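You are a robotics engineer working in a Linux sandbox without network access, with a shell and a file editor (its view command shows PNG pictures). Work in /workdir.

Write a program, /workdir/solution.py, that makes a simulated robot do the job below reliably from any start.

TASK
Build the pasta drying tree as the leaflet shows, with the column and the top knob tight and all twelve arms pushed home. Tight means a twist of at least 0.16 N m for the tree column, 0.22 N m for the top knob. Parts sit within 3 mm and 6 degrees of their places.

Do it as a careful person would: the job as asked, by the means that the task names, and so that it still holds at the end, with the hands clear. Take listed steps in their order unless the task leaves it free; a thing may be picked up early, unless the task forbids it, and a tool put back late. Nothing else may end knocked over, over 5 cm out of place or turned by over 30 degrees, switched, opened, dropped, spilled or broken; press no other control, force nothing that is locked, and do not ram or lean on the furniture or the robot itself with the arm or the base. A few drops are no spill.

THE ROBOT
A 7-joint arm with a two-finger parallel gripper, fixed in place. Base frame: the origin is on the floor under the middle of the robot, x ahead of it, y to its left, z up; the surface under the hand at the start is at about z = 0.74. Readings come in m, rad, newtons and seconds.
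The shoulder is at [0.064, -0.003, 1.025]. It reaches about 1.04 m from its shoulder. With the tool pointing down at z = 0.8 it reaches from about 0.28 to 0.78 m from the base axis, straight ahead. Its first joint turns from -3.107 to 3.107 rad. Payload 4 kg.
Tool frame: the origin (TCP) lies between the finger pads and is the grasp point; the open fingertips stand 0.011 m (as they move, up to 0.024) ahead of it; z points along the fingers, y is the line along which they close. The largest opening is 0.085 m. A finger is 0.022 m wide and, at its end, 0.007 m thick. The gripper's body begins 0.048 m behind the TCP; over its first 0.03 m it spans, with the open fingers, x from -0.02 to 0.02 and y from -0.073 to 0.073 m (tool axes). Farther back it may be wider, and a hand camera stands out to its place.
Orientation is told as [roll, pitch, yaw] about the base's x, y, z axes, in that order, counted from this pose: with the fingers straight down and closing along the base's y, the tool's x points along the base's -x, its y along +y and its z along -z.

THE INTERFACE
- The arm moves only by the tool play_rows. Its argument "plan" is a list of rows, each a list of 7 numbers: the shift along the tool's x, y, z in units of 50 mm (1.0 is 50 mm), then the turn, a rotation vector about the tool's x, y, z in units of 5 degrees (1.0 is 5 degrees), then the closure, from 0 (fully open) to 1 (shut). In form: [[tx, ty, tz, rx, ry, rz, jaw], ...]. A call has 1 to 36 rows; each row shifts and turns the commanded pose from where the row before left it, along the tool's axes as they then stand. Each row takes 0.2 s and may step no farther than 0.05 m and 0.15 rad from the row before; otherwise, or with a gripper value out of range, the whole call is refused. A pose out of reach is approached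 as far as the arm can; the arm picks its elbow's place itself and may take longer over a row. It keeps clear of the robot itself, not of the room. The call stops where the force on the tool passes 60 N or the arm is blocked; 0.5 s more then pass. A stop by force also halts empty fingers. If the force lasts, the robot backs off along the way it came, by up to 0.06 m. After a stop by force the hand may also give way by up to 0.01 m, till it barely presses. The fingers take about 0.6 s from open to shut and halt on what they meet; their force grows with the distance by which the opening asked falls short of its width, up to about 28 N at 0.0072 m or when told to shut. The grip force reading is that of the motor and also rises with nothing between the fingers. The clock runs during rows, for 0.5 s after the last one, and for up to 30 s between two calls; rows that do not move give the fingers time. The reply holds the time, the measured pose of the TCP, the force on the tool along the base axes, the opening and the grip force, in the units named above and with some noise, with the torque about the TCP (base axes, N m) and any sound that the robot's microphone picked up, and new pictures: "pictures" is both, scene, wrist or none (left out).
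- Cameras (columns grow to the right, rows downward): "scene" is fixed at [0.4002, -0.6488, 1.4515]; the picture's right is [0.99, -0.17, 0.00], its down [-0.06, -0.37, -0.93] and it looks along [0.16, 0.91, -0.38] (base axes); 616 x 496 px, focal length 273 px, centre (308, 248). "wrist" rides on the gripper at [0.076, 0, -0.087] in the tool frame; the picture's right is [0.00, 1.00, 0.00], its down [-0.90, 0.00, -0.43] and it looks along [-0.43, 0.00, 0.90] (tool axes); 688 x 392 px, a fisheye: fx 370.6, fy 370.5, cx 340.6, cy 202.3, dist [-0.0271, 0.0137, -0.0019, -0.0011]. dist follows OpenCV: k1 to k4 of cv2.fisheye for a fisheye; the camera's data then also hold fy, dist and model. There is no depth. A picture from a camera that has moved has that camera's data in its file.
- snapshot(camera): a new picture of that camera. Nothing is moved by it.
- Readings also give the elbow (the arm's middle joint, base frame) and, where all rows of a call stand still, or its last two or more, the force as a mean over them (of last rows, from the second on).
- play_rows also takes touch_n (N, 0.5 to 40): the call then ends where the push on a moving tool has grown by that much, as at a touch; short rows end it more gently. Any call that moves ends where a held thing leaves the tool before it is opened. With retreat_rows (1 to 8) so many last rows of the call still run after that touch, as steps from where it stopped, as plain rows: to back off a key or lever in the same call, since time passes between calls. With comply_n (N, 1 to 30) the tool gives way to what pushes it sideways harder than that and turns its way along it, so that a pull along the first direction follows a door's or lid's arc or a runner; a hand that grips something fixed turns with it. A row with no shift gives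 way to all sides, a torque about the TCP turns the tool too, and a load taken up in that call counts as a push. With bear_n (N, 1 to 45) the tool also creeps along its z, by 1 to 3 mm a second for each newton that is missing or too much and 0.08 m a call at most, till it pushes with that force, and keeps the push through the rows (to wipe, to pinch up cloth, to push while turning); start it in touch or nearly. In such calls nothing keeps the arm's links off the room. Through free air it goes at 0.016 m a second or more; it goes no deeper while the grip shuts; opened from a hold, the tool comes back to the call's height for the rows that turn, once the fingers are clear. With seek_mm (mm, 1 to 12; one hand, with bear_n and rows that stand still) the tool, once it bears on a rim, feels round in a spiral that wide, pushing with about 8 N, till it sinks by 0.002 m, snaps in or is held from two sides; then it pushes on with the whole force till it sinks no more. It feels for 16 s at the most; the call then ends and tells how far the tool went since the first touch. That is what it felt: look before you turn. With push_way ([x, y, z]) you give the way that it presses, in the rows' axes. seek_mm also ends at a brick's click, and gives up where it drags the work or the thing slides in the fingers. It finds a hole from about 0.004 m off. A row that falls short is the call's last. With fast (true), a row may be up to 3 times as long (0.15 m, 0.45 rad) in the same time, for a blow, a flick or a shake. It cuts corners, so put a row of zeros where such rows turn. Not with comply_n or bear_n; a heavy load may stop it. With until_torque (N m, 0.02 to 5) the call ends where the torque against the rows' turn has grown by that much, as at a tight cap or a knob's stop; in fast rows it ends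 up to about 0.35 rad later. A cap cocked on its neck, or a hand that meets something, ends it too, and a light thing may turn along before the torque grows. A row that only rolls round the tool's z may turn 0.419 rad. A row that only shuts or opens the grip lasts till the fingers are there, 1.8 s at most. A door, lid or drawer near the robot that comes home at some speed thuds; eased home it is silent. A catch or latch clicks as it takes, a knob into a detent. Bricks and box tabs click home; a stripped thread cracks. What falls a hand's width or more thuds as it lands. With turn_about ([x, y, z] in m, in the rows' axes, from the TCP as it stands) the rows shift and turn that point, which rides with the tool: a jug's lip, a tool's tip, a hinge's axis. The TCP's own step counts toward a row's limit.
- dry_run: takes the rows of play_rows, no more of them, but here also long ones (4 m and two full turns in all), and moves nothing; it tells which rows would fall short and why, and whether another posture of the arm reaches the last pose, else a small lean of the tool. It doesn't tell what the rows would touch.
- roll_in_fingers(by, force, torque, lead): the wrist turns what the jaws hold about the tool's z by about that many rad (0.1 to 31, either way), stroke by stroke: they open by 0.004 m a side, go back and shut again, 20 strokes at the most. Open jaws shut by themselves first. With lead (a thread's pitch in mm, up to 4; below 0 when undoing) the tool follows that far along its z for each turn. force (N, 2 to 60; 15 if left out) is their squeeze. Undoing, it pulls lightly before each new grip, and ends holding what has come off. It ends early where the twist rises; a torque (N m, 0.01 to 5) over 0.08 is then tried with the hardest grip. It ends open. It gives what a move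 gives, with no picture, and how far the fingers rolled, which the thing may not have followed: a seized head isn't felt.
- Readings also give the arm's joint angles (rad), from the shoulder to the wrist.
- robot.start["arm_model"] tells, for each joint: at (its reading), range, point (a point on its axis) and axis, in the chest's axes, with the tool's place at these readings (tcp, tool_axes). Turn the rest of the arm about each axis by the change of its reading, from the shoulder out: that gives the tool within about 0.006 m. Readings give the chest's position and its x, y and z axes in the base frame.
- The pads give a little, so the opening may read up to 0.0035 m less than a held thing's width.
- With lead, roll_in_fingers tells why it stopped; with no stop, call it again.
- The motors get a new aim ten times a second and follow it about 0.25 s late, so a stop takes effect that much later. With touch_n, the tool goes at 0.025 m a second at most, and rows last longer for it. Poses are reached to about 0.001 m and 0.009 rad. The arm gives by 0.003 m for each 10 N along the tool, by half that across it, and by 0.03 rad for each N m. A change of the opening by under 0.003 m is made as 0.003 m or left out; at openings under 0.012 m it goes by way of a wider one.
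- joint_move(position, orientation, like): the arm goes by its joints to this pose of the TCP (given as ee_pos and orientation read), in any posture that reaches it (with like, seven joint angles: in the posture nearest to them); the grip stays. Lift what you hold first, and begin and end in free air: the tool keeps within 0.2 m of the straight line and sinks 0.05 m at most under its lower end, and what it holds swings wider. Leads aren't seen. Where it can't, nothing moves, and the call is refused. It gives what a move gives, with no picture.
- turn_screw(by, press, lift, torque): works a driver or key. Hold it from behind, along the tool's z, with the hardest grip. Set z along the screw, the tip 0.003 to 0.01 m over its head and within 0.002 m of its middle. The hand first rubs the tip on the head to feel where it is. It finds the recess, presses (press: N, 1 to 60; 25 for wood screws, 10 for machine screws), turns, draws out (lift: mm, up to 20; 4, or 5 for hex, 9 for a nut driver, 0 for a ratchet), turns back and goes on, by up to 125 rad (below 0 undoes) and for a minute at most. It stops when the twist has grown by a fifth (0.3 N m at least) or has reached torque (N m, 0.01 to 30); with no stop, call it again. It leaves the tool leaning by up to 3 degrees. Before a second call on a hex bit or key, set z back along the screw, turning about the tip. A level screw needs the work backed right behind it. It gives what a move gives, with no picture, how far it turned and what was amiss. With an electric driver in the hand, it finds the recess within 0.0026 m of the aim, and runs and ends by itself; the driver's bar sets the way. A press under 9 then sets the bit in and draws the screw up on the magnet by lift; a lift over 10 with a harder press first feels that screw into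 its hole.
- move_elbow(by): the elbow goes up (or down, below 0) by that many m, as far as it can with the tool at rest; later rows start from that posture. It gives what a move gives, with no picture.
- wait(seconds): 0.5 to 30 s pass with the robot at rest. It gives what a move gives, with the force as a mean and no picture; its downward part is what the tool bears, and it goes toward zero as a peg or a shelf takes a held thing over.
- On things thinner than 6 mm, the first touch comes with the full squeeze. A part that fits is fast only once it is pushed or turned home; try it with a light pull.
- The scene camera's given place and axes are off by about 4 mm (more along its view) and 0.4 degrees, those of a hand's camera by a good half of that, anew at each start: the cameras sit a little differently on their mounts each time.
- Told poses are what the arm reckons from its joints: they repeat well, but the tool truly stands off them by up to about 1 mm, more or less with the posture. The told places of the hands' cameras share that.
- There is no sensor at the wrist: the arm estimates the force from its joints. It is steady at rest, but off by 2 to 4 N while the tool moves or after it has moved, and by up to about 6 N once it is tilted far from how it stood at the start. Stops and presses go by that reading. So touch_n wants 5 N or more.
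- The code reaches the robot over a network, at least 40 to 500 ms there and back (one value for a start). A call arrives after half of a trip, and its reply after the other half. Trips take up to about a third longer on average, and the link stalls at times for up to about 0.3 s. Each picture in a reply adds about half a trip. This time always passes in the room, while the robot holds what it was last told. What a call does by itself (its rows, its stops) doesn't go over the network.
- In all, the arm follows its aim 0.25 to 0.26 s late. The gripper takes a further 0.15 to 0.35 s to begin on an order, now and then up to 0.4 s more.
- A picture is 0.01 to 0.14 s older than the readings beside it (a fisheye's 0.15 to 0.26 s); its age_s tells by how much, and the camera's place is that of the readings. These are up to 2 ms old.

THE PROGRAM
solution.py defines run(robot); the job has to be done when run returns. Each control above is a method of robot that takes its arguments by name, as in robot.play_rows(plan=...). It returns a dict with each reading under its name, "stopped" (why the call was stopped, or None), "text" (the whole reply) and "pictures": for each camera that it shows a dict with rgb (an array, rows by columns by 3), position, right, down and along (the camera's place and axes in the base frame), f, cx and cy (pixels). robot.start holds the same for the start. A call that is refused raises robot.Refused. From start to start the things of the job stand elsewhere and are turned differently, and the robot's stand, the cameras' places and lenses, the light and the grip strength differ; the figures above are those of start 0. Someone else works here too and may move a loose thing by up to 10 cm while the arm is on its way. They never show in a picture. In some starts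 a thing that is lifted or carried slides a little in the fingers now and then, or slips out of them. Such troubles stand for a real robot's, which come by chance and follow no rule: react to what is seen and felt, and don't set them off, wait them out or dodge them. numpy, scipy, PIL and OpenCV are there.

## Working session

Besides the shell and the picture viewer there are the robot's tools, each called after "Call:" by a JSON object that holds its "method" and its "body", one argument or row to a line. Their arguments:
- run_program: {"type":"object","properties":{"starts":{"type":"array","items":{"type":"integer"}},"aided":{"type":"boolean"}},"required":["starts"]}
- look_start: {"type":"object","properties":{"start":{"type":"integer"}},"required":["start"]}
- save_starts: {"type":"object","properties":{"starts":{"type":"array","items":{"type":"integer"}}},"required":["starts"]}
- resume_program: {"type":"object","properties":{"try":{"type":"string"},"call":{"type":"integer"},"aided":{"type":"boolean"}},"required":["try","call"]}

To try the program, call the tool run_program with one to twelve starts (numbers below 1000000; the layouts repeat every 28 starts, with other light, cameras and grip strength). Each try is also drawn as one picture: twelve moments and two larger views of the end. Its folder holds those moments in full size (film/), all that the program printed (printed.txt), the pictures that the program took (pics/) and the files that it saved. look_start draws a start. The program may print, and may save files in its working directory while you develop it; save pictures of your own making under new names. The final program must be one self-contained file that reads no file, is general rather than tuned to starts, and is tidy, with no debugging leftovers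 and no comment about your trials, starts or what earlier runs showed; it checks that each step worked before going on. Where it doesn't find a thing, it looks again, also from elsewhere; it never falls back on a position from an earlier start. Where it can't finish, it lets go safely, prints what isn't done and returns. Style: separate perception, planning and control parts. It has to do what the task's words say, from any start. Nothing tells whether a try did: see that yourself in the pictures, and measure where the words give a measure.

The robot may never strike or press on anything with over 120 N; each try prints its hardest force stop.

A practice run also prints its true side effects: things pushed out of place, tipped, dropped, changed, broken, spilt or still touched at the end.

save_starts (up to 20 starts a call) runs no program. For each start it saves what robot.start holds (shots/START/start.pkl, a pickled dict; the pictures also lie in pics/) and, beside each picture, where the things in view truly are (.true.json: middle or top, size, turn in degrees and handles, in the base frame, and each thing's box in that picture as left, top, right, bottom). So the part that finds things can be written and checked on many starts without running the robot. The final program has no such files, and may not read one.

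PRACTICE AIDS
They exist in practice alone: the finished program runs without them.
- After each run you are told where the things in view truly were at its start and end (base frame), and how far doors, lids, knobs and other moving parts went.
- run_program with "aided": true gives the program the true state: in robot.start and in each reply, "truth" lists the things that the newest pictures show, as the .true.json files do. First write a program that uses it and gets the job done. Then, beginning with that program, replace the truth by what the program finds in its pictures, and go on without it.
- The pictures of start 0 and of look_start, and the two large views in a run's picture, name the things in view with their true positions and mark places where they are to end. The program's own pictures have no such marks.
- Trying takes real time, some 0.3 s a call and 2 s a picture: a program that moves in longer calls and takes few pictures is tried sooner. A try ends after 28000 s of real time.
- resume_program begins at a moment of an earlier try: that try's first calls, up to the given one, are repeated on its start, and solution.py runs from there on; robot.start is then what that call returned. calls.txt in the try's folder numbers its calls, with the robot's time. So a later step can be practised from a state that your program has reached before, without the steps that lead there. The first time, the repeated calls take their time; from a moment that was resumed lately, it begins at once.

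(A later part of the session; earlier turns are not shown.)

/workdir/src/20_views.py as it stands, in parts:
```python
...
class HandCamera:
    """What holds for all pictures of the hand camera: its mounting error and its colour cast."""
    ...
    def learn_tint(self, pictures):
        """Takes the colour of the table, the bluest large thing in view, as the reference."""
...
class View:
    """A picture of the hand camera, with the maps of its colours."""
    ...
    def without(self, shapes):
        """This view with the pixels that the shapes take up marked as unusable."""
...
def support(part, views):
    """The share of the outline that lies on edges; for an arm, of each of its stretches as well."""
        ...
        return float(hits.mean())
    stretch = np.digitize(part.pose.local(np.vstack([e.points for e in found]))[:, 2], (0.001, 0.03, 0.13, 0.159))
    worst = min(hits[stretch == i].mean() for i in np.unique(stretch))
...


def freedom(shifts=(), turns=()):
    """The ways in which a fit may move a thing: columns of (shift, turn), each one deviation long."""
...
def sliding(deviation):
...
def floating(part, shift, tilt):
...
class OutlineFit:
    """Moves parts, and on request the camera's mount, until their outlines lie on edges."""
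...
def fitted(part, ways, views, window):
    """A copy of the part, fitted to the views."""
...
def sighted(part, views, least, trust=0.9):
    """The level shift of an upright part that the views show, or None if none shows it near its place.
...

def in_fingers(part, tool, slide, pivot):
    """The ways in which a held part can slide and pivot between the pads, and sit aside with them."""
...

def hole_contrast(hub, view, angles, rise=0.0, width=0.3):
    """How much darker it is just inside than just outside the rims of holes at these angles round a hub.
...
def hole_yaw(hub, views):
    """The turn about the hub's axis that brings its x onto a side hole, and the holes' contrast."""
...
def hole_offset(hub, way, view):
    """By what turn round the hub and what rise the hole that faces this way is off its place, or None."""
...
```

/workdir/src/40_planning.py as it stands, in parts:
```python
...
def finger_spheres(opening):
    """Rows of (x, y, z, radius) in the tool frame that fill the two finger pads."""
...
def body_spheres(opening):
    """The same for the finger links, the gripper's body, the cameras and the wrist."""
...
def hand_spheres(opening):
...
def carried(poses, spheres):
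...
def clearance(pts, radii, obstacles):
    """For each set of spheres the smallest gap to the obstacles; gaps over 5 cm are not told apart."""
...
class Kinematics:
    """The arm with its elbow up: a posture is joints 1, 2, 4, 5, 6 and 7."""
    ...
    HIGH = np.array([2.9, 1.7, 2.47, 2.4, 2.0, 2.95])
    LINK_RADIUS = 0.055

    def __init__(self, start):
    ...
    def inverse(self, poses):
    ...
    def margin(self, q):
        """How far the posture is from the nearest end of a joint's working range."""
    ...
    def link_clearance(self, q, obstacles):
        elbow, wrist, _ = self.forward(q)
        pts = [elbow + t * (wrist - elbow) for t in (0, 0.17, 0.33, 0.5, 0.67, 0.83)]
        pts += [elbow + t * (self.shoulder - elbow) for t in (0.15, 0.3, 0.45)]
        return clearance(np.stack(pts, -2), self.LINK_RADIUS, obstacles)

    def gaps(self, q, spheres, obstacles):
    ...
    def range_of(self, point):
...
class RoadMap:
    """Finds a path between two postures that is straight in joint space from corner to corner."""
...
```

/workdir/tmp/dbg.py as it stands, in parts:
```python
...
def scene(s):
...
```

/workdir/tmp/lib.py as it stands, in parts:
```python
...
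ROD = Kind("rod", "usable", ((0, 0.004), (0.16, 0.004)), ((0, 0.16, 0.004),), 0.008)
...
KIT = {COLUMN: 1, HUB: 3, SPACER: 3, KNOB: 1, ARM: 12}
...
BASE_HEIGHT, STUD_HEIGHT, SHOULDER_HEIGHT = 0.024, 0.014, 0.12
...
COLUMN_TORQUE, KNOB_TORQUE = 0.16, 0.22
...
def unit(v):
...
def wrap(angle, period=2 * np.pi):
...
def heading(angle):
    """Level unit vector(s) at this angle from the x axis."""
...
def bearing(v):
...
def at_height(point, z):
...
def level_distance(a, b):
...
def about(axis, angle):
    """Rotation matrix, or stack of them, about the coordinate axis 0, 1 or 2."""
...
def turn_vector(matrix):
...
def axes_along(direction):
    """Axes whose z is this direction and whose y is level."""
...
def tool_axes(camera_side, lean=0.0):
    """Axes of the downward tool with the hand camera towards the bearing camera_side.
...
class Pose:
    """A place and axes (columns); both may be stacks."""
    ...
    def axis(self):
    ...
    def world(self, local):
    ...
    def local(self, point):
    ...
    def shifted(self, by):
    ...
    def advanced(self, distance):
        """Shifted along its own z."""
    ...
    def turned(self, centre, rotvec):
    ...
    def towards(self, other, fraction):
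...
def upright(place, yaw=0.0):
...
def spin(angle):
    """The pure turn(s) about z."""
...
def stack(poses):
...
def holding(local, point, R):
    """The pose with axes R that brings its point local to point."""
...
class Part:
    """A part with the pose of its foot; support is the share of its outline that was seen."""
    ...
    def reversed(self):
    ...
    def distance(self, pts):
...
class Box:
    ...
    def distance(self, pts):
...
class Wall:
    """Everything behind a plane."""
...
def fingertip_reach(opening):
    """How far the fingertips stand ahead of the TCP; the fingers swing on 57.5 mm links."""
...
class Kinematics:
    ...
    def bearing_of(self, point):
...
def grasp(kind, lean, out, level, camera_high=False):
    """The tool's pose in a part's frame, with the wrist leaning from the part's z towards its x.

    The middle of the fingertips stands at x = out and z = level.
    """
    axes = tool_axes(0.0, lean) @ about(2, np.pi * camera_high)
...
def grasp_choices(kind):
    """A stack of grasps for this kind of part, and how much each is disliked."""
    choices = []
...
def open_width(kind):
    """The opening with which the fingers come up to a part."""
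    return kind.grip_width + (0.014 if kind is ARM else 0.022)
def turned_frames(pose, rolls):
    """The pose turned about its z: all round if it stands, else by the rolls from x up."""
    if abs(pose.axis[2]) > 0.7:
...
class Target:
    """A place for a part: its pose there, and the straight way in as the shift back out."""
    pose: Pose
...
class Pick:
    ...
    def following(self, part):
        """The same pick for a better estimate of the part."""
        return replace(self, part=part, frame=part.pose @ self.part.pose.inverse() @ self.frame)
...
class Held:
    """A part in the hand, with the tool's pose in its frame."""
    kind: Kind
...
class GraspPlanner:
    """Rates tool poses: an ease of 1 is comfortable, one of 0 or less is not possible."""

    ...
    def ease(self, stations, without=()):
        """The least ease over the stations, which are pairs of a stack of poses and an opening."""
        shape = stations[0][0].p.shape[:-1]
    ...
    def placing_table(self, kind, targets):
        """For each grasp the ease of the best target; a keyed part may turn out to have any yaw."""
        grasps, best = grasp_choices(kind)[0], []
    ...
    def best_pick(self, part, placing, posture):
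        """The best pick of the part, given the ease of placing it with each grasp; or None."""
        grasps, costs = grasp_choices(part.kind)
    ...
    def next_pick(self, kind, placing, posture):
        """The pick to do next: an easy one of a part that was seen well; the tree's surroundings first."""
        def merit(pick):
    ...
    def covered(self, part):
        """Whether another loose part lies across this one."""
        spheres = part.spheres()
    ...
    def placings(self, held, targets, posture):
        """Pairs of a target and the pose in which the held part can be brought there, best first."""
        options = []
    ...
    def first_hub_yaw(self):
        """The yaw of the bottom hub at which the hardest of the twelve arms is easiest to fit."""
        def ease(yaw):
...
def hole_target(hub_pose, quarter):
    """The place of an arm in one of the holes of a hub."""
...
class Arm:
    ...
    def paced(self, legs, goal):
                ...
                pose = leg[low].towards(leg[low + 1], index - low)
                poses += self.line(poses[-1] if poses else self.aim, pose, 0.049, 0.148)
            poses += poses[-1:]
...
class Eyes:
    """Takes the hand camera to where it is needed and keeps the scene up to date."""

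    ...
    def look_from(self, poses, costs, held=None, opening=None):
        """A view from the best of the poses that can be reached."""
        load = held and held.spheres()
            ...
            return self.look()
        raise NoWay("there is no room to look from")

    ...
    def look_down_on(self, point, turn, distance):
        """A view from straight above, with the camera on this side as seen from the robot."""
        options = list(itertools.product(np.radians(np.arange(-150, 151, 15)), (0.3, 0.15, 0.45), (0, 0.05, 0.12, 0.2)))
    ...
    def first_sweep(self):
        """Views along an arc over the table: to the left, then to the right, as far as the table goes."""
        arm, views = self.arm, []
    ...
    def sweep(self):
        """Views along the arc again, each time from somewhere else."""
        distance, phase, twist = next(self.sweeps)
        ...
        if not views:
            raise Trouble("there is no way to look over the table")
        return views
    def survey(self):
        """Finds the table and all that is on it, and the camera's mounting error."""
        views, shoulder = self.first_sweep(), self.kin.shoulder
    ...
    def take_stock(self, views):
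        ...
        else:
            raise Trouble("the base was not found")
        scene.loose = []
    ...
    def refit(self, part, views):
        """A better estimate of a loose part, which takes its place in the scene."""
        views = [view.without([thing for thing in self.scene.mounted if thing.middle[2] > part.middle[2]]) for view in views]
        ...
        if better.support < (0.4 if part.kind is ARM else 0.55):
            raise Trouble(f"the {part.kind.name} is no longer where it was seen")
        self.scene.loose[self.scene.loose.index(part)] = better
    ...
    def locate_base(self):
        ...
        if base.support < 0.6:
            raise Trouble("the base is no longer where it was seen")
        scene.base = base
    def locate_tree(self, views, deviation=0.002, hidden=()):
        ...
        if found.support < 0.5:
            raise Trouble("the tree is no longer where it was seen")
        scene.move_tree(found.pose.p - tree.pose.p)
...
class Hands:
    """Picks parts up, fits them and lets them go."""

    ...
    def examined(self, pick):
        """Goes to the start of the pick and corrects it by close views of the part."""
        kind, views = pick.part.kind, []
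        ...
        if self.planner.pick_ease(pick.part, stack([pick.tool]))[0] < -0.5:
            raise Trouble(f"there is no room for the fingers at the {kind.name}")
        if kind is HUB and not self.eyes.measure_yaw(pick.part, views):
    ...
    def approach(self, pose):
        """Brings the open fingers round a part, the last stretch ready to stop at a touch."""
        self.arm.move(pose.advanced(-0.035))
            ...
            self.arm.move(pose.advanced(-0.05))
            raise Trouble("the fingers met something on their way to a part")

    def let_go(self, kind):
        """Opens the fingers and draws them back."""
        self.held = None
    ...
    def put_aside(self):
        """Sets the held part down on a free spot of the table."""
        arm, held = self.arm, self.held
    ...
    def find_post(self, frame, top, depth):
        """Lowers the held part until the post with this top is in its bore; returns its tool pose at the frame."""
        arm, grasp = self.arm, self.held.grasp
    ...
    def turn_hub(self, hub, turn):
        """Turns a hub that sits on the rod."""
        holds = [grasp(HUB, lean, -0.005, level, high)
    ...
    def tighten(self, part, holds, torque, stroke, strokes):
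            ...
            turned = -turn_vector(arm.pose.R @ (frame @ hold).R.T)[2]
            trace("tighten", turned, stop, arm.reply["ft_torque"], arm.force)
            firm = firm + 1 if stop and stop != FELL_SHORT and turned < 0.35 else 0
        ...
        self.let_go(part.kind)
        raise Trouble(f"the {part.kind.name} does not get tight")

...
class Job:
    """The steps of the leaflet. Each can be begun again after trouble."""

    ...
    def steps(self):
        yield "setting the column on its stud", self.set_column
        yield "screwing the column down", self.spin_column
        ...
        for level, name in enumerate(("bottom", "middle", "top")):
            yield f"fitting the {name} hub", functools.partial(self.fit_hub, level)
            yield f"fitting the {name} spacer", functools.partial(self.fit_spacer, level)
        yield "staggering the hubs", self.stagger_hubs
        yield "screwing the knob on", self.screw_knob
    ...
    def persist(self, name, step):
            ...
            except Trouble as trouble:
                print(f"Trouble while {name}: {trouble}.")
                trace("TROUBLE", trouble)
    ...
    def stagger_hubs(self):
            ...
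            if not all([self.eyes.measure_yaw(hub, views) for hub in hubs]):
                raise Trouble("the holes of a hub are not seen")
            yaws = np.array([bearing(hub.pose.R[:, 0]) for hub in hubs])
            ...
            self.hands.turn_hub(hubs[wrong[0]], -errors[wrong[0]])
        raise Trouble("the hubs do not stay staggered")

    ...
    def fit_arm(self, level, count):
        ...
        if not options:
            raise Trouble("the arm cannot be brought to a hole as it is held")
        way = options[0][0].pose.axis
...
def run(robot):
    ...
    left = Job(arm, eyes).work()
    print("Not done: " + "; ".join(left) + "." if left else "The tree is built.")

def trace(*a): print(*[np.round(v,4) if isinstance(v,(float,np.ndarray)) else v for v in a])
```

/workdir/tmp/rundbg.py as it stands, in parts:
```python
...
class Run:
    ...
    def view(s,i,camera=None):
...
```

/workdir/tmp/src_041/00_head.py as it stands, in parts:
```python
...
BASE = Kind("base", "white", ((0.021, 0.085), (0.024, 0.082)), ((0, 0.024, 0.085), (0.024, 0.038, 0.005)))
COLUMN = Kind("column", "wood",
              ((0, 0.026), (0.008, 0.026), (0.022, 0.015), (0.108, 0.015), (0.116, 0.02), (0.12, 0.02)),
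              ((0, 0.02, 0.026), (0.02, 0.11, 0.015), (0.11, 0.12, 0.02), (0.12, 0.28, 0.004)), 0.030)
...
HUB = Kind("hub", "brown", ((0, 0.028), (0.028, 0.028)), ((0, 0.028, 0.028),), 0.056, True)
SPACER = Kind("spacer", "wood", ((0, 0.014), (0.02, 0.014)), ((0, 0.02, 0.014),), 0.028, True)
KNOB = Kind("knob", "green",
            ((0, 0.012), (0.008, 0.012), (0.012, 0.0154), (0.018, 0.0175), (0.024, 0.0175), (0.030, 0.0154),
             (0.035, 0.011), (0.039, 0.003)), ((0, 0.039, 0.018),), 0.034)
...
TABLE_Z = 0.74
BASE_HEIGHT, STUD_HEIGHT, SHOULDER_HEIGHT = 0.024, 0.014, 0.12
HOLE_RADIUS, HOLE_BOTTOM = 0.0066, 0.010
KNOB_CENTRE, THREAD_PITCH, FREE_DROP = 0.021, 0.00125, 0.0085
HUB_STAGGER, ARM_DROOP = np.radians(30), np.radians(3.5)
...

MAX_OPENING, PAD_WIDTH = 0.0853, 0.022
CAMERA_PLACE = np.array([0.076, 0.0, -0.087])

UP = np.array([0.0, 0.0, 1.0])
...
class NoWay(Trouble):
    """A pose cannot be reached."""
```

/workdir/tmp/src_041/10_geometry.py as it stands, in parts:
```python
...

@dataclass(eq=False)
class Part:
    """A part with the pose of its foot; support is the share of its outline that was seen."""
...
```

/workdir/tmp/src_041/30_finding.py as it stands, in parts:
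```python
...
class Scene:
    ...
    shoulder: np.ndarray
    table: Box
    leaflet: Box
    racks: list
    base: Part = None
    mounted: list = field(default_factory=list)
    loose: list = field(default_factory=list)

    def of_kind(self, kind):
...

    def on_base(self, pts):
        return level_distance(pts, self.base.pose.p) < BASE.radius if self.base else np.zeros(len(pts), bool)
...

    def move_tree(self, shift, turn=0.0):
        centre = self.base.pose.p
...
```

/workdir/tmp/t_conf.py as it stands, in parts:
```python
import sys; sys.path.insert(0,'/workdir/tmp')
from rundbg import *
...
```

```bash
cd /workdir && python3 - <<'E'
import re
def sub(path, old, new, count=1):
    s=open(path).read(); assert old in s, (path, old); open(path,'w').write(s.replace(old,new,count))

sub('src/00_head.py','''    """A pose cannot be reached."""
''','''    """A pose cannot be reached."""


class Lost(Trouble):
    """A thing is not where it was last seen."""


class BadGrip(Trouble):
    """The part in the hand cannot be fitted as it is held."""
''')
sub('src/00_head.py','HOLE_RADIUS, HOLE_BOTTOM = 0.0066, 0.010','HOLE_RADIUS, HOLE_BOTTOM = 0.0066, 0.0095')
sub('src/00_head.py','KNOB_CENTRE, THREAD_PITCH, FREE_DROP = 0.021, 0.00125, 0.0085','KNOB_CENTRE, THREAD_PITCH = 0.021, 0.00125\nFREE_DROP = 0.0085          # how far the column and the knob go over their screws before the threads meet')

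# ---------------- 20
sub('src/20_views.py','(0.001, 0.03, 0.13, 0.159)','(0.002, 0.03, 0.13, 0.158)')
s=open('src/20_views.py').read()
a=s.index('def in_fingers('); b=s.index('def hole_contrast(')
s=s[:a]+'''def hinged(part, hinge, shifts, turns):
    """The freedom of a part to shift, and to turn about a point."""
    turns = np.array(turns)
    return np.c_[freedom(shifts), np.c_[np.cross(turns, part.middle - hinge), turns].T]


def best_fit(guesses, ways, views, window, good):
    """The fit of the first guess, unless that is not good and the fit of another one is clearly better."""
    best = None
    for guess in guesses:
        found = fitted(guess, ways(guess), views, window)
        if best is None or found.support > best.support + 0.1:
            best = found
        if best.support >= good:
            break
    return best


def seen_in_hand(part, tool, view):
    """A held part as the view shows it: it may sit aside with the pads, and slide or tip between them."""
    side, across, forward = tool.R.T
    pads = tool.advanced(0.018).p
    if part.kind is ARM:
        shifts = [0.001 * across, 0.002 * part.pose.axis, 0.0008 * np.cross(across, part.pose.axis)]
        turns = [0.02 * across, 0.005 * np.cross(across, part.pose.axis)]
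        slips = itertools.product(np.outer((0, -0.006, 0.006), part.pose.axis), (0, -0.06, 0.06, -0.14, 0.14, -0.25, 0.25))
    else:
        shifts, turns = [0.001 * across, 0.002 * side, 0.002 * forward], [0.01 * across]
        slips = itertools.product(np.outer((0, -0.007, -0.014), part.pose.axis), (0, -0.12, 0.12))
    guesses = [replace(part, pose=part.pose.turned(pads, tip * across).shifted(slide)) for slide, tip in slips]
    found = best_fit(guesses, lambda guess: hinged(guess, pads, shifts, turns), [view], 0.005,
                     0.7 if part.kind is ARM else 0.4)
    if part.kind is not ARM:
        sight = unit(part.middle - view.pose.p)
        found.pose = found.pose.shifted(-sight * ((found.middle - part.middle) @ sight))
    return found


def seen_in_hole(hole, views):
    """The arm that hangs in a hole, given by the pose of a level arm that is fully in; it may stand out."""
    way, mouth = hole.axis, hole.advanced(HUB.radius - HOLE_BOTTOM).p
    side = np.cross(UP, way)
    guesses = [Part(ARM, hole.advanced(out).turned(mouth, ARM_DROOP * side + swing * UP))
               for out, swing in itertools.product((0, 0.006, 0.012), (0, -0.05, 0.05))]
    shifts, turns = [0.003 * way, 0.001 * side, 0.0007 * UP], [0.03 * UP, 0.012 * side]
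    return best_fit(guesses, lambda guess: hinged(guess, mouth, shifts, turns), views, 0.005, 0.6)


def seen_lying(part, views):
    """A lying part as the views show it; an arm is laid level where one of the usual rests fits as well."""
    free = fitted(part, floating(part, (0.005, 0.005, 0.003), 0.04), views, 0.007)
    ends = np.array([free.pose.p[2], free.reversed().p[2]])
    rests = TABLE_Z + np.array([ARM.radius, ARM.radius + RACK_FLOOR, RACK_HEIGHT])
    rest = rests[np.argmin(np.abs(rests - ends.mean()))]
    if part.kind is not ARM or np.abs(ends - rest).max() > 0.004:
        return free
    pose = holding(ARM.length / 2 * UP, at_height(free.middle, rest), axes_along(at_height(free.pose.axis, 0)))
    level = fitted(Part(ARM, pose), freedom(0.002 * np.eye(3)[:2], [0.02 * UP]), views, 0.002)
    return level if level.support > free.support - 0.15 else free


'''+s[b:]
open('src/20_views.py','w').write(s)

# ---------------- 30: scene
sub('src/30_finding.py','''    table: Box
    leaflet: Box
    racks: list
    base: Part = None
    mounted: list = field(default_factory=list)
    loose: list = field(default_factory=list)
''','''    table: Box = None
    leaflet: Box = None
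    racks: list = field(default_factory=list)
    base: Part = None
    mounted: list = field(default_factory=list)     # support stays 0 until a part has been seen on the tree
    loose: list = field(default_factory=list)
    misses: list = field(default_factory=list)      # where a part was seen but could not be picked up

    def trust(self, part):
        return part.support - 0.25 * sum(np.linalg.norm(miss - part.middle) < 0.012 for miss in self.misses)
''')
sub('src/30_finding.py','''    def on_base(self, pts):''','''    def arms_of(self, hub):
        return [arm for arm in self.built(ARM) if abs(arm.pose.p[2] - hub.middle[2]) < HUB.length / 2]

    def free_holes(self, hub):
        return [hole for hole in hole_targets(hub.pose)
                if all(arm.pose.axis @ hole.pose.axis < 0.7 for arm in self.arms_of(hub))]

    def on_base(self, pts):''')
sub('src/30_finding.py','''    def move_tree(self, shift, turn=0.0):''','''    def move_tree(self, shift=(0.0, 0.0), turn=0.0):''')

# ---------------- 40: links
sub('src/40_planning.py','''    LINK_RADIUS = 0.055
''','''    LINK_RADIUS, ELBOW_PLAY = 0.055, 0.04
''')
sub('src/40_planning.py','''        pts = [elbow + t * (wrist - elbow) for t in (0, 0.17, 0.33, 0.5, 0.67, 0.83)]
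        pts += [elbow + t * (self.shoulder - elbow) for t in (0.15, 0.3, 0.45)]
        return clearance(np.stack(pts, -2), self.LINK_RADIUS, obstacles)
''','''        fore, upper = np.arange(6) / 6, np.array([0.15, 0.3, 0.45])
        pts = [elbow + t * (wrist - elbow) for t in fore] + [elbow + t * (self.shoulder - elbow) for t in upper]
        return clearance(np.stack(pts, -2), self.LINK_RADIUS + self.ELBOW_PLAY * (1 - np.r_[fore, upper]), obstacles)
''')
E
cat > src/50_grasps.py <<'E'
# ======================================================================================
# Planning: grasps
# ======================================================================================

def grasp(kind, lean, out, level, camera_high=False):
    """The tool's pose in a part's frame, with the wrist leaning from the part's z towards its x.

    The middle of the fingertips stands at x = out and z = level.
    """
    axes = tool_axes(0.0, lean) @ about(2, np.pi * camera_high)
    return holding(fingertip_reach(kind.grip_width) * UP, (out, 0, level), axes)


def arm_grasps():
    """Grasps across an arm; the best are near its middle and let the hand camera see its tip."""
    for tilt, level, bite, high in itertools.product(
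            (-0.6, -0.45, -0.3, -0.2, -0.1, 0.0, 0.15, 0.3, 0.45, 0.6), (0.08, 0.095, 0.11, 0.125, 0.145),
            (0.0045, 0.009), (True, False)):
        pose = grasp(ARM, np.pi / 2 + tilt, PAD_WIDTH / 2 * abs(np.sin(tilt)) - bite, level, high)
        to_tip = pose.inverse().p - CAMERA_PLACE
        blind = not 0 < np.arctan2(-to_tip[0], to_tip[2]) < CAMERA_REACH
        yield pose, 0.8 * abs(tilt + 0.2) + 4 * (level - 0.08) + 0.5 * blind + 0.1 * (not high) + 0.05 * (bite < 0.005)


def column_grasps():
    for lean, level in itertools.product((0.7, 0.85, 1.05, 1.3), (0.055, 0.07)):
        yield grasp(COLUMN, lean, -0.009, level), 0.3 * abs(lean - 0.85) + 3 * abs(level - 0.07)


def knob_grasps():
    for lean, high in itertools.product((0.0, 0.25, 0.5, 0.8, 1.1), (False, True)):
        level = KNOB_CENTRE - 0.012 * np.cos(lean) + 0.003 * np.sin(lean)
        yield grasp(KNOB, lean, -0.008 * np.sin(lean), level, high), 0.5 * lean + 0.05 * high


def ring_grasps(kind):
    """Grasps of a hub or spacer; leaning ones keep the gripper's body off the rod."""
    for lean, depth, high in itertools.product((0.0, 0.35, 0.65, 0.8, 0.95), (0.009, 0.004), (False, True)):
        pose = grasp(kind, lean, -depth * np.sin(lean), 0.004 + PAD_WIDTH / 2 * np.sin(lean), high)
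        yield pose, 0.5 * abs(lean - 0.8) + 0.1 * (depth < 0.005) + 0.3 * high


@functools.cache
def grasp_choices(kind):
    """A stack of grasps for this kind of part, and how much each is disliked."""
    makers = {ARM: arm_grasps, COLUMN: column_grasps, KNOB: knob_grasps}
    poses, costs = zip(*(makers[kind]() if kind in makers else ring_grasps(kind)))
    grasps, body = stack(poses), body_spheres(kind.grip_width)
    free = clearance(carried(grasps, body), body[:, 3], [Part(kind, upright(np.zeros(3)))]) > 0.002
    return grasps[free], np.array(costs)[free]


def open_width(kind):
    """The opening with which the fingers come up to a part."""
    return kind.grip_width + (0.014 if kind is ARM else 0.022)


def turned_frames(pose, rolls):
    """The pose turned about its z: all round if it stands, else by the rolls from x up."""
    if abs(pose.axis[2]) > 0.7:
        return pose @ spin(np.radians(np.arange(0, 360, 15)))
    return Pose(pose.p, axes_along(pose.axis)) @ spin(np.pi + np.array(rolls))


@dataclass
class Target:
    """A place for a part: its pose there, and the straight way in as the shift back out."""
    pose: Pose
    way_out: np.ndarray
    keyed: bool = False     # only quarter turns about its z are alike


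@dataclass
class Pick:
    part: Part
    frame: Pose             # the part's pose, turned or reversed so that the grasp applies
    grasp: Pose
    score: float

    @property
    def tool(self):
        return self.frame @ self.grasp

    def following(self, part):
        """The same pick for a better estimate of the part."""
        return replace(self, part=part, frame=part.pose @ self.part.pose.inverse() @ self.frame)

    def spun(self, turn):
        """The same pick with the part's frame turned about its z."""
        return replace(self, frame=self.frame @ spin(turn), grasp=spin(-turn) @ self.grasp)


@dataclass
class Held:
    """A part in the hand, with the tool's pose in its frame."""
    kind: Kind
    grasp: Pose

    def part(self, tool):
        return Part(self.kind, tool @ self.grasp.inverse())

    def spheres(self):
        return self.part(upright(np.zeros(3))).spheres()


class GraspPlanner:
    """Rates tool poses: an ease of 1 is comfortable, one of 0 or less is not possible."""

    BACK_OFF, LIFT, RETREAT, GOOD_PICK = 0.08, 0.06, 0.05, 1.3
    PICK_ROLLS = (0, -0.1, 0.1, -0.2, 0.2, -0.4, 0.4)
    PLACE_ROLLS = (0, -0.25, 0.25, -0.5, 0.5, -0.8, 0.8)

    def __init__(self, kinematics, scene):
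        self.kin, self.scene = kinematics, scene

    def ease(self, stations, without=()):
        """The least ease over the stations, which are pairs of a stack of poses and an opening."""
        shape = stations[0][0].p.shape[:-1]
        flat = [Pose(poses.p.reshape(-1, 3), np.broadcast_to(poses.R, shape + (3, 3)).reshape(-1, 3, 3))
                for poses, _ in stations]
        postures = [self.kin.inverse(poses) for poses in flat]
        ease = np.minimum(1, np.min([self.kin.margin(q) for q in postures], 0) / 0.25)
        ease[np.ptp([q[:, 5] for q in postures], axis=0) > np.pi] = -1
        grounds, uprights = self.scene.grounds(), self.scene.uprights(*without)
        for poses, q, (_, opening) in zip(flat, postures, stations):
            alive = np.flatnonzero(ease > 0)
            if len(alive):
                fingers = finger_spheres(opening)
                pts = carried(poses[alive], fingers)
                ease[alive] = np.min([
                    ease[alive],
                    (clearance(pts, fingers[:, 3], grounds) - 0.0005) / 0.001,
                    (clearance(pts, fingers[:, 3], uprights) - 0.001) / 0.005,
                    (self.kin.gaps(q[alive], body_spheres(opening), grounds + uprights) - 0.003) / 0.012], 0)
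        return ease.reshape(shape)

    def pick_ease(self, part, poses):
        wide, shut = open_width(part.kind), part.kind.grip_width
        return self.ease([(poses, shut), (poses, wide), (poses.advanced(-0.03), wide),
                          (poses.advanced(-self.BACK_OFF), wide), (poses.shifted(self.LIFT * UP), shut)], [part])

    def place_ease(self, kind, target, poses):
        wide, shut = open_width(kind), kind.grip_width
        ease = self.ease([(poses, wide), (poses.shifted(target.way_out), shut),
                          (poses.shifted(target.way_out / 2), shut), (poses.advanced(-self.RETREAT), wide)])
        spheres = Part(kind, target.pose.shifted(target.way_out)).spheres()
        room = clearance(spheres[None, :, :3], spheres[:, 3], self.scene.fixtures())[0]
        return np.minimum(ease, (room - 0.003) / 0.02)

    def placing_table(self, kind, targets, among=slice(None)):
        """For each grasp the ease of the best target; a keyed part may turn out to have any yaw."""
        grasps, best = grasp_choices(kind)[0][among], []
        for target in targets:
            ease = self.place_ease(kind, target, turned_frames(target.pose, self.PLACE_ROLLS)[None] @ grasps[:, None])
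            best.append(ease.reshape(len(ease), 4, -1).max(1).min(1) if target.keyed else ease.max(1))
        return np.max(best, 0)

    def best_pick(self, part, placing, posture):
        """The best pick of the part, given the ease of placing it with each grasp; or None."""
        grasps, costs = grasp_choices(part.kind)
        useful = np.flatnonzero(placing > 0)
        ends = [part.pose] + ([part.reversed()] if part.kind.reversible and not part.standing else [])
        best = None
        for end in ends if len(useful) else ():
            frames = turned_frames(end, self.PICK_ROLLS)
            poses = frames[None] @ grasps[useful][:, None]
            ease, later, roll = self.pick_ease(part, poses), placing[useful, None], self.kin.inverse(poses)[..., 5]
            score = np.minimum(ease, later) + 0.3 * (ease + later) - costs[useful, None]
            score -= 0.01 * np.abs(roll - posture[5]) + (0.0 if part.standing else 0.5 * np.abs(self.PICK_ROLLS))
            score[ease <= 0] = -np.inf
            g, f = np.unravel_index(np.argmax(score), score.shape)
            if ease[g, f] > 0 and (best is None or score[g, f] > best.score):
                best = Pick(part, frames[f], grasps[useful[g]], float(score[g, f]))
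        return best

    def next_pick(self, kind, placing, posture):
        """The pick to do next: an easy one of a part that was seen well; the tree's surroundings first."""
        def appeal(part):
            from_tree = level_distance(part.middle, self.scene.base.middle)
            return 2 * min(self.scene.trust(part), 0.6) - 3 * min(from_tree, 0.36) - 3 * self.covered(part)

        best, best_merit = None, -np.inf
        for part in sorted(self.scene.of_kind(kind), key=appeal, reverse=True):
            if appeal(part) + self.GOOD_PICK <= best_merit:
                break
            pick = self.best_pick(part, placing, posture)
            if pick and (merit := appeal(part) + min(pick.score, self.GOOD_PICK)) > best_merit:
                best, best_merit = pick, merit
        return best

    def covered(self, part):
        """Whether another loose part lies across this one."""
        spheres = part.spheres()
        others = [other for other in self.scene.loose if other is not part and other.middle[2] > part.middle[2]]
        return clearance(spheres[None, :, :3] + 0.012 * UP, spheres[:, 3], others)[0] < -0.003

    def placings(self, held, targets, posture):
        """Pairs of a target and the pose in which the held part can be brought there, best first."""
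        options = []
        for target in targets:
            quarters = target.pose @ spin(np.arange(4) * np.pi / 2)
            frames = quarters if target.keyed else turned_frames(target.pose, self.PLACE_ROLLS)
            poses = frames @ held.grasp
            ease = self.place_ease(held.kind, target, poses)
            score = ease - 0.02 * np.abs(self.kin.inverse(poses)[:, 5] - posture[5]) - 0.6 * (1 + poses.axis[:, 2])
            options += [(score[i], target, frames[i]) for i in np.flatnonzero(ease > 0)]
        return [option[1:] for option in sorted(options, key=lambda option: -option[0])]

    def mounted_grip(self, part, grasps, costs, posture, turn=0.0):
        """The best frame and grasp for taking hold of a mounted part and turning it by this angle."""
        frames, holds = turned_frames(part.pose, self.PLACE_ROLLS)[None], grasps[:, None]
        stations = [((frames @ spin(angle) @ holds).advanced(back), open_width(part.kind))
                    for angle in {0.0, turn / 2, turn} for back in (0, -self.RETREAT)]
        ease, poses = self.ease(stations, [part]), frames @ holds
        score = ease - 0.03 * np.abs(self.kin.inverse(poses)[..., 5] - posture[5]) - np.array(costs)[:, None]
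        score -= 0.0 if part.standing else 0.5 * np.abs(self.PLACE_ROLLS)
        hold, frame = np.unravel_index(np.argmax(np.where(ease > 0, score, -np.inf)), ease.shape)
        if ease[hold, frame] <= 0:
            raise NoWay(f"there is no room to take hold of the {part.kind.name}")
        return frames[0, frame], grasps[hold]

    def free_places(self, kind, near):
        """Targets a little above the bare table for putting a part aside, the nearest to a point first."""
        table, half = self.scene.table, ARM.length / 2 if kind is ARM else 0.0
        grid = np.meshgrid(*(np.arange(0.06 - h, h - 0.05, 0.03) for h in table.half[:2]), [0.012])
        spots = table.pose.world(np.stack(grid, -1).reshape(-1, 3))
        spots = spots[np.abs(self.kin.range_of(spots) - 0.5) < 0.2]
        edge = Wall(table.pose.world(-table.half * (1, 0, 0)), table.pose.R[:, 0])
        tree = Part(BASE, self.scene.base.pose)
        obstacles, options = self.scene.uprights() + self.scene.racks + [edge], []
        for way in heading(np.arange(8 if kind is ARM else 1) * np.pi / 4):
            pts = spots[:, None] + np.outer(np.linspace(-half, half, 7), way)
            room = np.minimum(clearance(pts, kind.radius, obstacles), tree.distance(pts).min(1) - 0.1)
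            for spot, gap in zip(spots[room > 0.015], room[room > 0.015]):
                foot = at_height(spot - half * way, TABLE_Z + SET_DOWN_GAP)
                pose = Pose(foot + ARM.radius * UP, axes_along(way)) if kind is ARM else upright(foot)
                options.append((level_distance(spot, near) - 12 * gap, Target(pose, self.LIFT * UP)))
        options.sort(key=lambda option: option[0])
        return [target for _, target in options[:30:3] + options[30::max(1, len(options) // 20)]]

    def best_viewpoints(self, poses, costs, spheres, posture):
        """Those of the poses at which there is room for the hand with these spheres, best first."""
        q = self.kin.inverse(poses)
        gaps = self.kin.gaps(q, spheres, self.scene.obstacles())
        ease = np.minimum(self.kin.margin(q) / 0.15, (gaps - 0.012) / 0.02)
        order = np.argsort(costs - np.minimum(ease, 1) + 0.03 * np.abs(q[:, 5] - posture[5]))
        return [poses[i] for i in order if ease[i] > 0]

    def first_hub_yaw(self):
        """The yaw of the bottom hub at which the hardest of the twelve arms is easiest to fit."""
        costs = grasp_choices(ARM)[1]
        among = np.flatnonzero(costs < 1.3)[::2]

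        def quality(hole):
            ease = self.placing_table(ARM, [hole], among)
            return np.max(np.where(ease > 0, ease - costs[among], -3))

        def merit(yaw):
            seats = [upright(self.scene.on_axis(stack_height(i)), yaw + i * HUB_STAGGER) for i in range(3)]
            qualities = [quality(hole) for seat in seats for hole in hole_targets(seat)]
            return min(qualities) + np.mean(qualities)

        return max(np.radians(np.arange(0, 90, 10)), key=merit)


def stack_height(level):
    """The height of the foot of a hub; for level 3 that of the knob."""
    return TABLE_Z + BASE_HEIGHT + SHOULDER_HEIGHT + level * (HUB.length + SPACER.length)


def hole_targets(hub_pose):
    """The places of arms in the four holes of a hub."""
    ways = heading(bearing(hub_pose.R[:, 0]) + np.arange(4) * np.pi / 2)
    middle = hub_pose.advanced(HUB.length / 2).p
    return [Target(Pose(middle + HOLE_BOTTOM * way, axes_along(way)), 0.03 * way) for way in ways]


def aimed_at(point, side, slant, distance, down, across=0.0):
    """The tool pose whose camera sees the point from this side, so far off the vertical and from so far.

    The line of sight lies by the angles down and across off the tool's z.
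    """
    ray = about(1, -down) @ about(0, -across) @ UP
    lean = np.arccos(min(np.cos(slant) / np.cos(across), 0.9999)) - down
    return holding(CAMERA_PLACE + distance * ray, point, tool_axes(side - bearing(-tool_axes(0.0, lean) @ ray), lean))


def search_offsets(first, second, count):
    """Shifts by whole multiples of two steps, from the middle outwards."""
    cells = sorted(itertools.product(range(-3, 4), repeat=2), key=lambda cell: (np.hypot(cell[0], 1.2 * cell[1]), cell))
    return [a * first + b * second for a, b in cells[:count]]


E
python3 - <<'E'
def sub(path, old, new, count=1):
    s=open(path).read(); assert old in s, (path, old); open(path,'w').write(s.replace(old,new,count))
sub('/workdir/src/00_head.py','''MAX_OPENING, PAD_WIDTH = 0.0853, 0.022
CAMERA_PLACE = np.array([0.076, 0.0, -0.087])
''','''MAX_OPENING, PAD_WIDTH, SET_DOWN_GAP = 0.0853, 0.022, 0.005
CAMERA_PLACE = np.array([0.076, 0.0, -0.087])
CAMERA_REACH = np.radians(52.5)     # how far off the tool's z the hand camera sees, past the fingers
''')
E
cat > src/60_control.py <<'E'
# ======================================================================================
# Control: rows for the arm and the fingers
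# ======================================================================================

class Arm:
    """Turns poses and paths into rows, and keeps the latest readings and what is in the hand."""

    SHIFT_UNIT, TURN_UNIT, MAX_ROWS = 0.05, np.radians(5), 36

    def __init__(self, robot):
        self.robot = robot
        self.kin = Kinematics(robot.start)
        self.closure, self.held = 0.0, None
        self.read(robot.start)
        self.aim = self.pose

    def read(self, reply):
        self.reply = reply
        self.pose = Pose(np.array(reply["ee_pos"]),
                         Rotation.from_euler("xyz", reply["orientation"]).as_matrix() @ TOOL_DOWN)
        self.opening = reply["width"]
        self.force = np.array(reply.get("mean force", reply["force"]))

    def call(self, control, **arguments):
        try:
            self.read(getattr(self.robot, control)(**arguments))
        except self.robot.Refused as refusal:
            raise Trouble(f"the robot refused {control}: {refusal}") from refusal
        return self.reply["stopped"]

    def posture(self):
        """The elbow-up posture for the present pose, on the winding that the wrist really has."""
        q = self.kin.inverse(self.pose)
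        roll = self.reply["joint angles"][6]
        q[5] = roll + wrap(q[5] - roll)
        return q

    def load(self):
        return self.held.part(self.pose)

    def spheres(self, opening=None):
        """Spheres round the hand, opened to this width if that is wider, and round what it holds."""
        hand = hand_spheres(max(self.opening, opening or 0.0))
        return np.vstack([hand, self.held.spheres()]) if self.held else hand

    def grips(self, kind):
        """Whether the fingers are as far apart as a part of this kind is wide."""
        return abs(self.opening - kind.grip_width + 0.001) < 0.004

    def play(self, poses, **options):
        """Steps the commanded pose through the poses; returns why it stopped early, or None."""
        for first in range(0, len(poses), self.MAX_ROWS):
            aims = [self.aim, *poses[first:first + self.MAX_ROWS]]
            rows = [np.r_[one.local(other.p) / self.SHIFT_UNIT, turn_vector(one.R.T @ other.R) / self.TURN_UNIT,
                          self.closure].tolist() for one, other in itertools.pairwise(aims)]
            stop = self.call("play_rows", plan=rows, **options)
            shift, turn = aims[-1].gap(self.pose)
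            stop = stop or (FELL_SHORT if shift > 0.015 or turn > 0.05 else None)
            self.aim = self.pose if stop else aims[-1]
            if self.held and (self.opening < 0.004 or "left the tool" in (stop or "")):
                kind, self.held = self.held.kind, None
                raise Lost(f"the {kind.name} has left the fingers")
            if stop:
                return stop
        return None

    def line(self, start, goal, step=0.04, turn=0.13):
        """Poses along the straight line, at most one step apart."""
        shift, angle = start.gap(goal)
        count = int(max(1, np.ceil(shift / step), np.ceil(angle / turn)))
        return [start.towards(goal, (i + 1) / count) for i in range(count)]

    def push(self, goal, step=0.003, **options):
        """Goes straight towards a goal at which something may be in the way."""
        return self.play(self.line(self.aim, goal, step) + [goal], **options)

    def move(self, goal, step=0.02):
        """Goes straight to a goal through free air."""
        if stop := self.play(self.line(self.aim, goal, step) + [goal]):
            raise Trouble(f"a straight move was stopped: {stop}")
        self.aim = self.aim.towards(self.pose, 0.6)

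    def travel(self, goal, obstacles, opening=None):
        """Goes to the goal round the obstacles; empty fingers take on the opening on the way."""
        q_goal = self.kin.inverse(goal)
        if self.kin.margin(q_goal) < -0.06:
            raise NoWay("a pose is out of reach")
        spheres = self.spheres(None if self.held else opening)
        for _ in range(3):
            self.keep_elbow_up()
            legs = RoadMap(self.kin, self.posture(), q_goal, spheres, obstacles).legs()
            if legs is None:
                raise NoWay("there is no clear path to a pose")
            if opening is not None and not self.held:
                self.closure = self.closure_for(opening)
            stop = self.follow(self.paced(legs, goal), obstacles)
            if stop not in (None, FELL_SHORT):
                raise Trouble(f"the arm was stopped on its way: {stop}")
            if self.pose.gap(goal)[0] < 0.008 and stop is None:
                return
        raise NoWay("the arm fell short of a pose")

    def follow(self, poses, obstacles):
        """Plays a path; where the arm's links pass near something, in short stretches with the elbow kept up."""
        postures = self.kin.inverse(stack(poses))
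        tight = self.kin.link_clearance(postures, obstacles).min() < 0.045
        for stretch in np.array_split(np.arange(len(poses)), -(-len(poses) // 7) if tight else 1):
            if stop := self.play([poses[i] for i in stretch]):
                return stop
            self.aim = self.aim.towards(self.pose, 0.6 * (stretch[-1] == len(poses) - 1))
            self.keep_elbow_up(self.kin.ELBOW_PLAY if tight else 0.08)
        return None

    def paced(self, legs, goal):
        """Row poses along dense legs, with a rest at each corner."""
        poses = []
        for leg in legs:
            shifts = np.linalg.norm(np.diff(leg.p, axis=0), axis=1) / 0.04
            turns = np.linalg.norm(turn_vector(leg.R[1:] @ np.swapaxes(leg.R[:-1], 1, 2)), axis=1) / 0.13
            effort = np.r_[0, np.cumsum(np.maximum(shifts, turns))]
            for mark in np.linspace(0, effort[-1], int(np.ceil(effort[-1])) + 1)[1:]:
                index = np.interp(mark, effort, np.arange(len(effort)))
                low = min(int(index), len(effort) - 2)
                pose = leg[low].towards(leg[low + 1], index - low)
                poses += self.line(poses[-1] if poses else self.aim, pose, 0.046, 0.14)
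            poses += poses[-1:]
        return poses[:-1] + self.line(poses[-1] if poses else self.aim, goal) + [goal]

    def keep_elbow_up(self, slack=0.08):
        """Paths are planned for the elbow at its highest, but it drifts aside as the arm moves."""
        if np.linalg.norm(self.kin.forward(self.posture())[0] - self.reply["elbow"]) > slack:
            self.call("move_elbow", by=0.3)
            self.aim = self.aim.towards(self.pose, 0.6)

    @staticmethod
    def closure_for(opening):
        return float(np.clip(1 - opening / MAX_OPENING, 0, 1))

    def grip(self, opening):
        self.closure = self.closure_for(opening)
        self.play([self.aim])

    def roll(self, angle, pitch):
        """Rolls what is between the fingers clockwise down a thread; returns how far, and whether it stopped."""
        stop = self.call("roll_in_fingers", by=angle, force=20, torque=0.1, lead=1000 * pitch)
        self.aim, self.closure = self.pose, self.closure_for(self.opening)
        return self.reply["fingers rolled"], bool(stop)

    def picture(self):
        """A picture of the hand camera, taken once the arm is at rest."""
        self.play([self.aim], pictures="wrist")
        return self.reply["pictures"]["wrist"]


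E
```

```text
(no output)
```

```bash
cd /workdir && cat > tmp/ed.py <<'E'
def sub(path, old, new, count=1):
    path='/workdir/src/'+path if '/' not in path else path
    s=open(path).read(); assert old in s, (path, old); open(path,'w').write(s.replace(old,new,count))
def between(path, a, b, new):
    path='/workdir/src/'+path if '/' not in path else path
    s=open(path).read(); i=s.index(a); j=s.index(b,i) if b else len(s); open(path,'w').write(s[:i]+new+s[j:])
E
python3 - <<'E'
import sys; sys.path.insert(0,'/workdir/tmp')
from ed import *
between('50_grasps.py','def stack_height(level):','def aimed_at(','''def hole_target(hole):
    return Target(hole, 0.03 * hole.axis)


''')
sub('50_grasps.py','ease = self.placing_table(ARM, [hole], among)','ease = self.placing_table(ARM, [hole_target(hole)], among)')
sub('50_grasps.py','for hole in hole_targets(seat)]','for hole in hole_poses(seat)]')
sub('10_geometry.py','''@dataclass(eq=False)
class Box:''','''def stack_height(level):
    """The height of the foot of a hub; for level 3 that of the knob."""
    return TABLE_Z + BASE_HEIGHT + SHOULDER_HEIGHT + level * (HUB.length + SPACER.length)


def hole_poses(hub_pose):
    """The poses of level arms that are fully in the four holes of a hub."""
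    ways = heading(bearing(hub_pose.R[:, 0]) + np.arange(4) * np.pi / 2)
    return [Pose(hub_pose.advanced(HUB.length / 2).p + HOLE_BOTTOM * way, axes_along(way)) for way in ways]


def hanging(hole, swing=0.0):
    """An arm in the hole with this pose; it droops in its socket, and may be swung aside."""
    mouth = hole.advanced(HUB.radius - HOLE_BOTTOM).p
    return Part(ARM, hole.turned(mouth, ARM_DROOP * np.cross(UP, hole.axis) + swing * UP))


@dataclass(eq=False)
class Box:''')
sub('20_views.py','''    guesses = [Part(ARM, hole.advanced(out).turned(mouth, ARM_DROOP * side + swing * UP))
               for out, swing in itertools.product((0, 0.006, 0.012), (0, -0.05, 0.05))]
''','''    guesses = [hanging(hole.advanced(out), swing) for out in (0, 0.006, 0.012) for swing in (0, -0.05, 0.05)]
''')
sub('30_finding.py','''        return [hole for hole in hole_targets(hub.pose)
                if all(arm.pose.axis @ hole.pose.axis < 0.7 for arm in self.arms_of(hub))]
''','''        arms = self.arms_of(hub)
        return [hole for hole in hole_poses(hub.pose) if all(arm.pose.axis @ hole.axis < 0.7 for arm in arms)]

    def protrusion(self, arm):
        """How much further out a mounted arm ends than one that is home."""
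        return level_distance(arm.reversed().p, self.base.pose.p) - HOLE_BOTTOM - ARM.length
''')
sub('60_control.py','''        """Steps the commanded pose through the poses; returns why it stopped early, or None."""
''','''        """Steps the commanded pose through the poses; returns why it stopped early, or None."""
        poses = self.line(self.aim, poses[0], 0.049, 0.148) + poses[1:]
''')
sub('60_control.py','''            self.aim = self.aim.towards(self.pose, 0.6 * (stretch[-1] == len(poses) - 1))
''','''            self.settle()
''')
sub('60_control.py','''            raise Trouble(f"a straight move was stopped: {stop}")
        self.aim = self.aim.towards(self.pose, 0.6)
''','''            raise Trouble(f"a straight move was stopped: {stop}")
        self.settle()

    def settle(self):
        """In free air, takes the measured pose as a hint of where the commanded one really is."""
        self.aim = self.aim.towards(self.pose, 0.6)
''')
sub('60_control.py','''            self.call("move_elbow", by=0.3)
            self.aim = self.aim.towards(self.pose, 0.6)
''','''            self.call("move_elbow", by=0.3)
            self.settle()
''')
sub('60_control.py','pose, 0.046, 0.14)','pose, 0.049, 0.148)')
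E
cat > src/70_looking.py <<'E'
# ======================================================================================
# Control: looking
# ======================================================================================

class Eyes:
    """Takes the hand camera to where it is needed and keeps the scene up to date."""

    SWEEP_STEP, SWEEP_HEIGHT, SAFE_HEIGHT = np.radians(17), 1.175, 1.04
    SWEEPS = ((0.52, 0.0, 0.0), (0.44, 0.5, 0.35), (0.56, 0.25, -0.3), (0.38, 0.75, 0.0))
    HOLE_CONTRAST, TREE_TURNED = 0.17, np.radians(3)

    def __init__(self, arm, scene, planner):
        self.arm, self.kin, self.scene, self.planner = arm, arm.kin, scene, planner
        self.camera, self.latest = HandCamera(), None
        self.bearings, self.sweeps = [], 0

    def look(self):
        """A view from where the hand is, without what the held part hides."""
        picture = self.arm.picture()
        if self.camera.table_tint is None:
            self.camera.learn_tint([picture])
        self.latest = View(self.camera, picture, self.arm.opening)
        return self.latest.without([self.arm.load()] if self.arm.held else [])

    def look_from(self, poses, costs, opening=None):
        """A view from the best of the poses that can be reached."""
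        spheres = self.arm.spheres(None if self.arm.held else opening)
        for pose in self.planner.best_viewpoints(stack(poses), np.array(costs), spheres, self.arm.posture())[:40:4]:
            with contextlib.suppress(NoWay):
                self.arm.travel(pose, self.scene.obstacles(), opening)
                return self.look()
        raise NoWay("there is no room to look from")

    def look_at(self, point, side, slant, distance, spread=np.pi, aims=((0.35, 0.0),)):
        """A view of the point, as nearly as there is room from this side, at this slant and from so far."""
        options = list(itertools.product(
            np.arange(-spread, spread + 0.01, np.pi / 12), (0, -0.15, 0.15, -0.35), (0, 0.04, 0.09, 0.16), aims))
        poses = [aimed_at(point, side + a, slant + b, distance + c, *aim) for a, b, c, aim in options]
        return self.look_from(poses, [abs(a) + 1.5 * abs(b) + 5 * c for a, b, c, _ in options])

    def look_down_on(self, point, turn, distance):
        """A view from straight above, with the camera on this side as seen from the robot."""
        options = list(itertools.product(np.radians(np.arange(-150, 151, 15)), (0.3, 0.15, 0.45), (0, 0.05, 0.12, 0.2)))
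        poses = [aimed_at(point, self.kin.bearing_of(point) + a, 0.0, distance + c, b) for a, b, c in options]
        return self.look_from(poses, [abs(a - turn) + abs(b - 0.3) + 8 * c for a, b, c in options], MAX_OPENING)

    # ---- the table

    def station(self, at, distance, twist, height):
        return holding(CAMERA_PLACE, at_height(self.kin.shoulder + distance * heading(at), height),
                       tool_axes(at - np.pi / 2 + twist))

    def first_sweep(self):
        """Views along an arc over the table: to the left, then to the right, as far as the table goes."""
        arm, views, self.bearings = self.arm, [], []
        arm.move(Pose(at_height(arm.pose.p, max(arm.pose.p[2], self.SAFE_HEIGHT + 0.06)), arm.pose.R))
        first, (distance, _, twist) = self.kin.bearing_of(arm.pose.p), self.SWEEPS[0]
        for steps, ahead in ((range(8), (0.45, 2.0)), (range(-1, -8, -1), (-1.0, 0.08))):
            for at in first + self.SWEEP_STEP * np.array(steps):
                arm.travel(self.station(at, distance, twist, self.SWEEP_HEIGHT), [Wall(self.SAFE_HEIGHT * UP, UP)])
                views.append(self.look())
                self.bearings.append(at)
                seen = wrap(self.kin.bearing_of(table_points(views[-1:], self.kin.shoulder)) - at)
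                if np.sum((seen > ahead[0]) & (seen < ahead[1])) < 200:
                    break
        self.camera.learn_tint([view.picture for view in views])
        return [View(self.camera, view.picture, MAX_OPENING) for view in views]

    def sweep(self):
        """Views along the arc again, each time from somewhere else."""
        self.sweeps += 1
        distance, phase, twist = self.SWEEPS[self.sweeps % len(self.SWEEPS)]
        height = max([self.SWEEP_HEIGHT] + [part.reversed().p[2] + 0.14 for part in self.scene.mounted])
        bearings, views = np.sort(self.bearings) + (phase - 0.5) * self.SWEEP_STEP, []
        options = list(itertools.product((0, 0.06), (0, 0.05)))
        for at in bearings[::1 if self.kin.bearing_of(self.arm.pose.p) < bearings.mean() else -1]:
            with contextlib.suppress(NoWay):
                poses = [self.station(at, distance - less, twist, height + rise) for less, rise in options]
                views.append(self.look_from(poses, [8 * (less + rise) for less, rise in options], MAX_OPENING))
        if not views:
            raise Trouble("there is no way to look over the table")
        return views

    def survey(self):
        """Finds the table and all that is on it, and the camera's mounting error."""
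        scene, views = self.scene, self.first_sweep()
        scene.table = find_table(views, scene.shoulder)
        scene.leaflet = find_leaflet(views, scene.table)
        scene.racks = find_racks([view.without(scene.screens()) for view in views], scene.table)
        finder = Finder(views, scene)
        self.calibrate(finder.standing(BASE)[:1] + finder.standing(HUB)[:3], views)
        self.take_stock(views)
        if not scene.of_kind(COLUMN):
            views += self.sweep()
            self.take_stock(views)
        views += [self.look_down_on(scene.base.middle, turn, distance)
                  for turn, distance in ((-2.2, 0.33), (-1.6, 0.22), (0.0, 0.22), (1.6, 0.22), (2.2, 0.33))]
        self.calibrate([scene.base] + scene.of_kind(HUB) + scene.of_kind(SPACER), views)
        self.take_stock(views)

    def calibrate(self, parts, views):
        fit = OutlineFit(parts, [sliding(0.01)] * len(parts), views, calibrate=True)
        fit.run(0.012)
        fit.run(0.004)

    def take_stock(self, views):
        """Finds the racks, the base, the tree on it and the parts that are still loose."""
        scene = self.scene
        scene.racks = find_racks([view.without(scene.screens()) for view in views], scene.table) or scene.racks
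        bases = Finder(views, replace(scene, mounted=[])).standing(BASE, 0.35 if scene.mounted else 0.6)
        if not scene.mounted:
            if not bases:
                raise Lost("the base was not found")
            scene.base = bases[0]
        else:
            if bases and level_distance(bases[0].middle, scene.base.middle) > 0.004:
                scene.move_tree(bases[0].middle - scene.base.middle)
            self.check_tree()
            if not all(arm.support for arm in scene.built(ARM)):
                self.inspect_arms()
        finder, scene.loose = Finder(views, scene), []
        for kind, count in KIT.items():
            if left := count - len(scene.built(kind)) - bool(self.arm.held and self.arm.held.kind is kind):
                scene.loose += sorted(finder.all_of(kind, left), key=scene.trust, reverse=True)[:left]
        trace("stock", [(part.kind.name, round(part.support, 2)) for part in scene.loose])

    # ---- single parts

    def refit(self, part, views):
        """A better estimate of a loose part, which takes its place in the scene."""
        views = [view.without([thing for thing in self.scene.mounted if thing.middle[2] > part.middle[2]])
                 for view in views]
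        if part.standing:
            shift = sighted(part, views, 0.5)
            better = None if shift is None else replace(part, pose=part.pose.shifted(shift))
        else:
            better = seen_lying(part, views)
        if better is None or better.support < 0.4:
            self.scene.misses.append(part.middle)
            raise Lost(f"the {part.kind.name} is no longer where it was seen")
        trace("refit", part.kind.name, better.support, (better.middle - part.middle) * 1e3, better.middle)
        self.scene.loose[self.scene.loose.index(part)] = better
        return better

    def hole_turn(self, hub, views):
        """The turn that brings the hub's x onto one of its holes, or None if they are not seen."""
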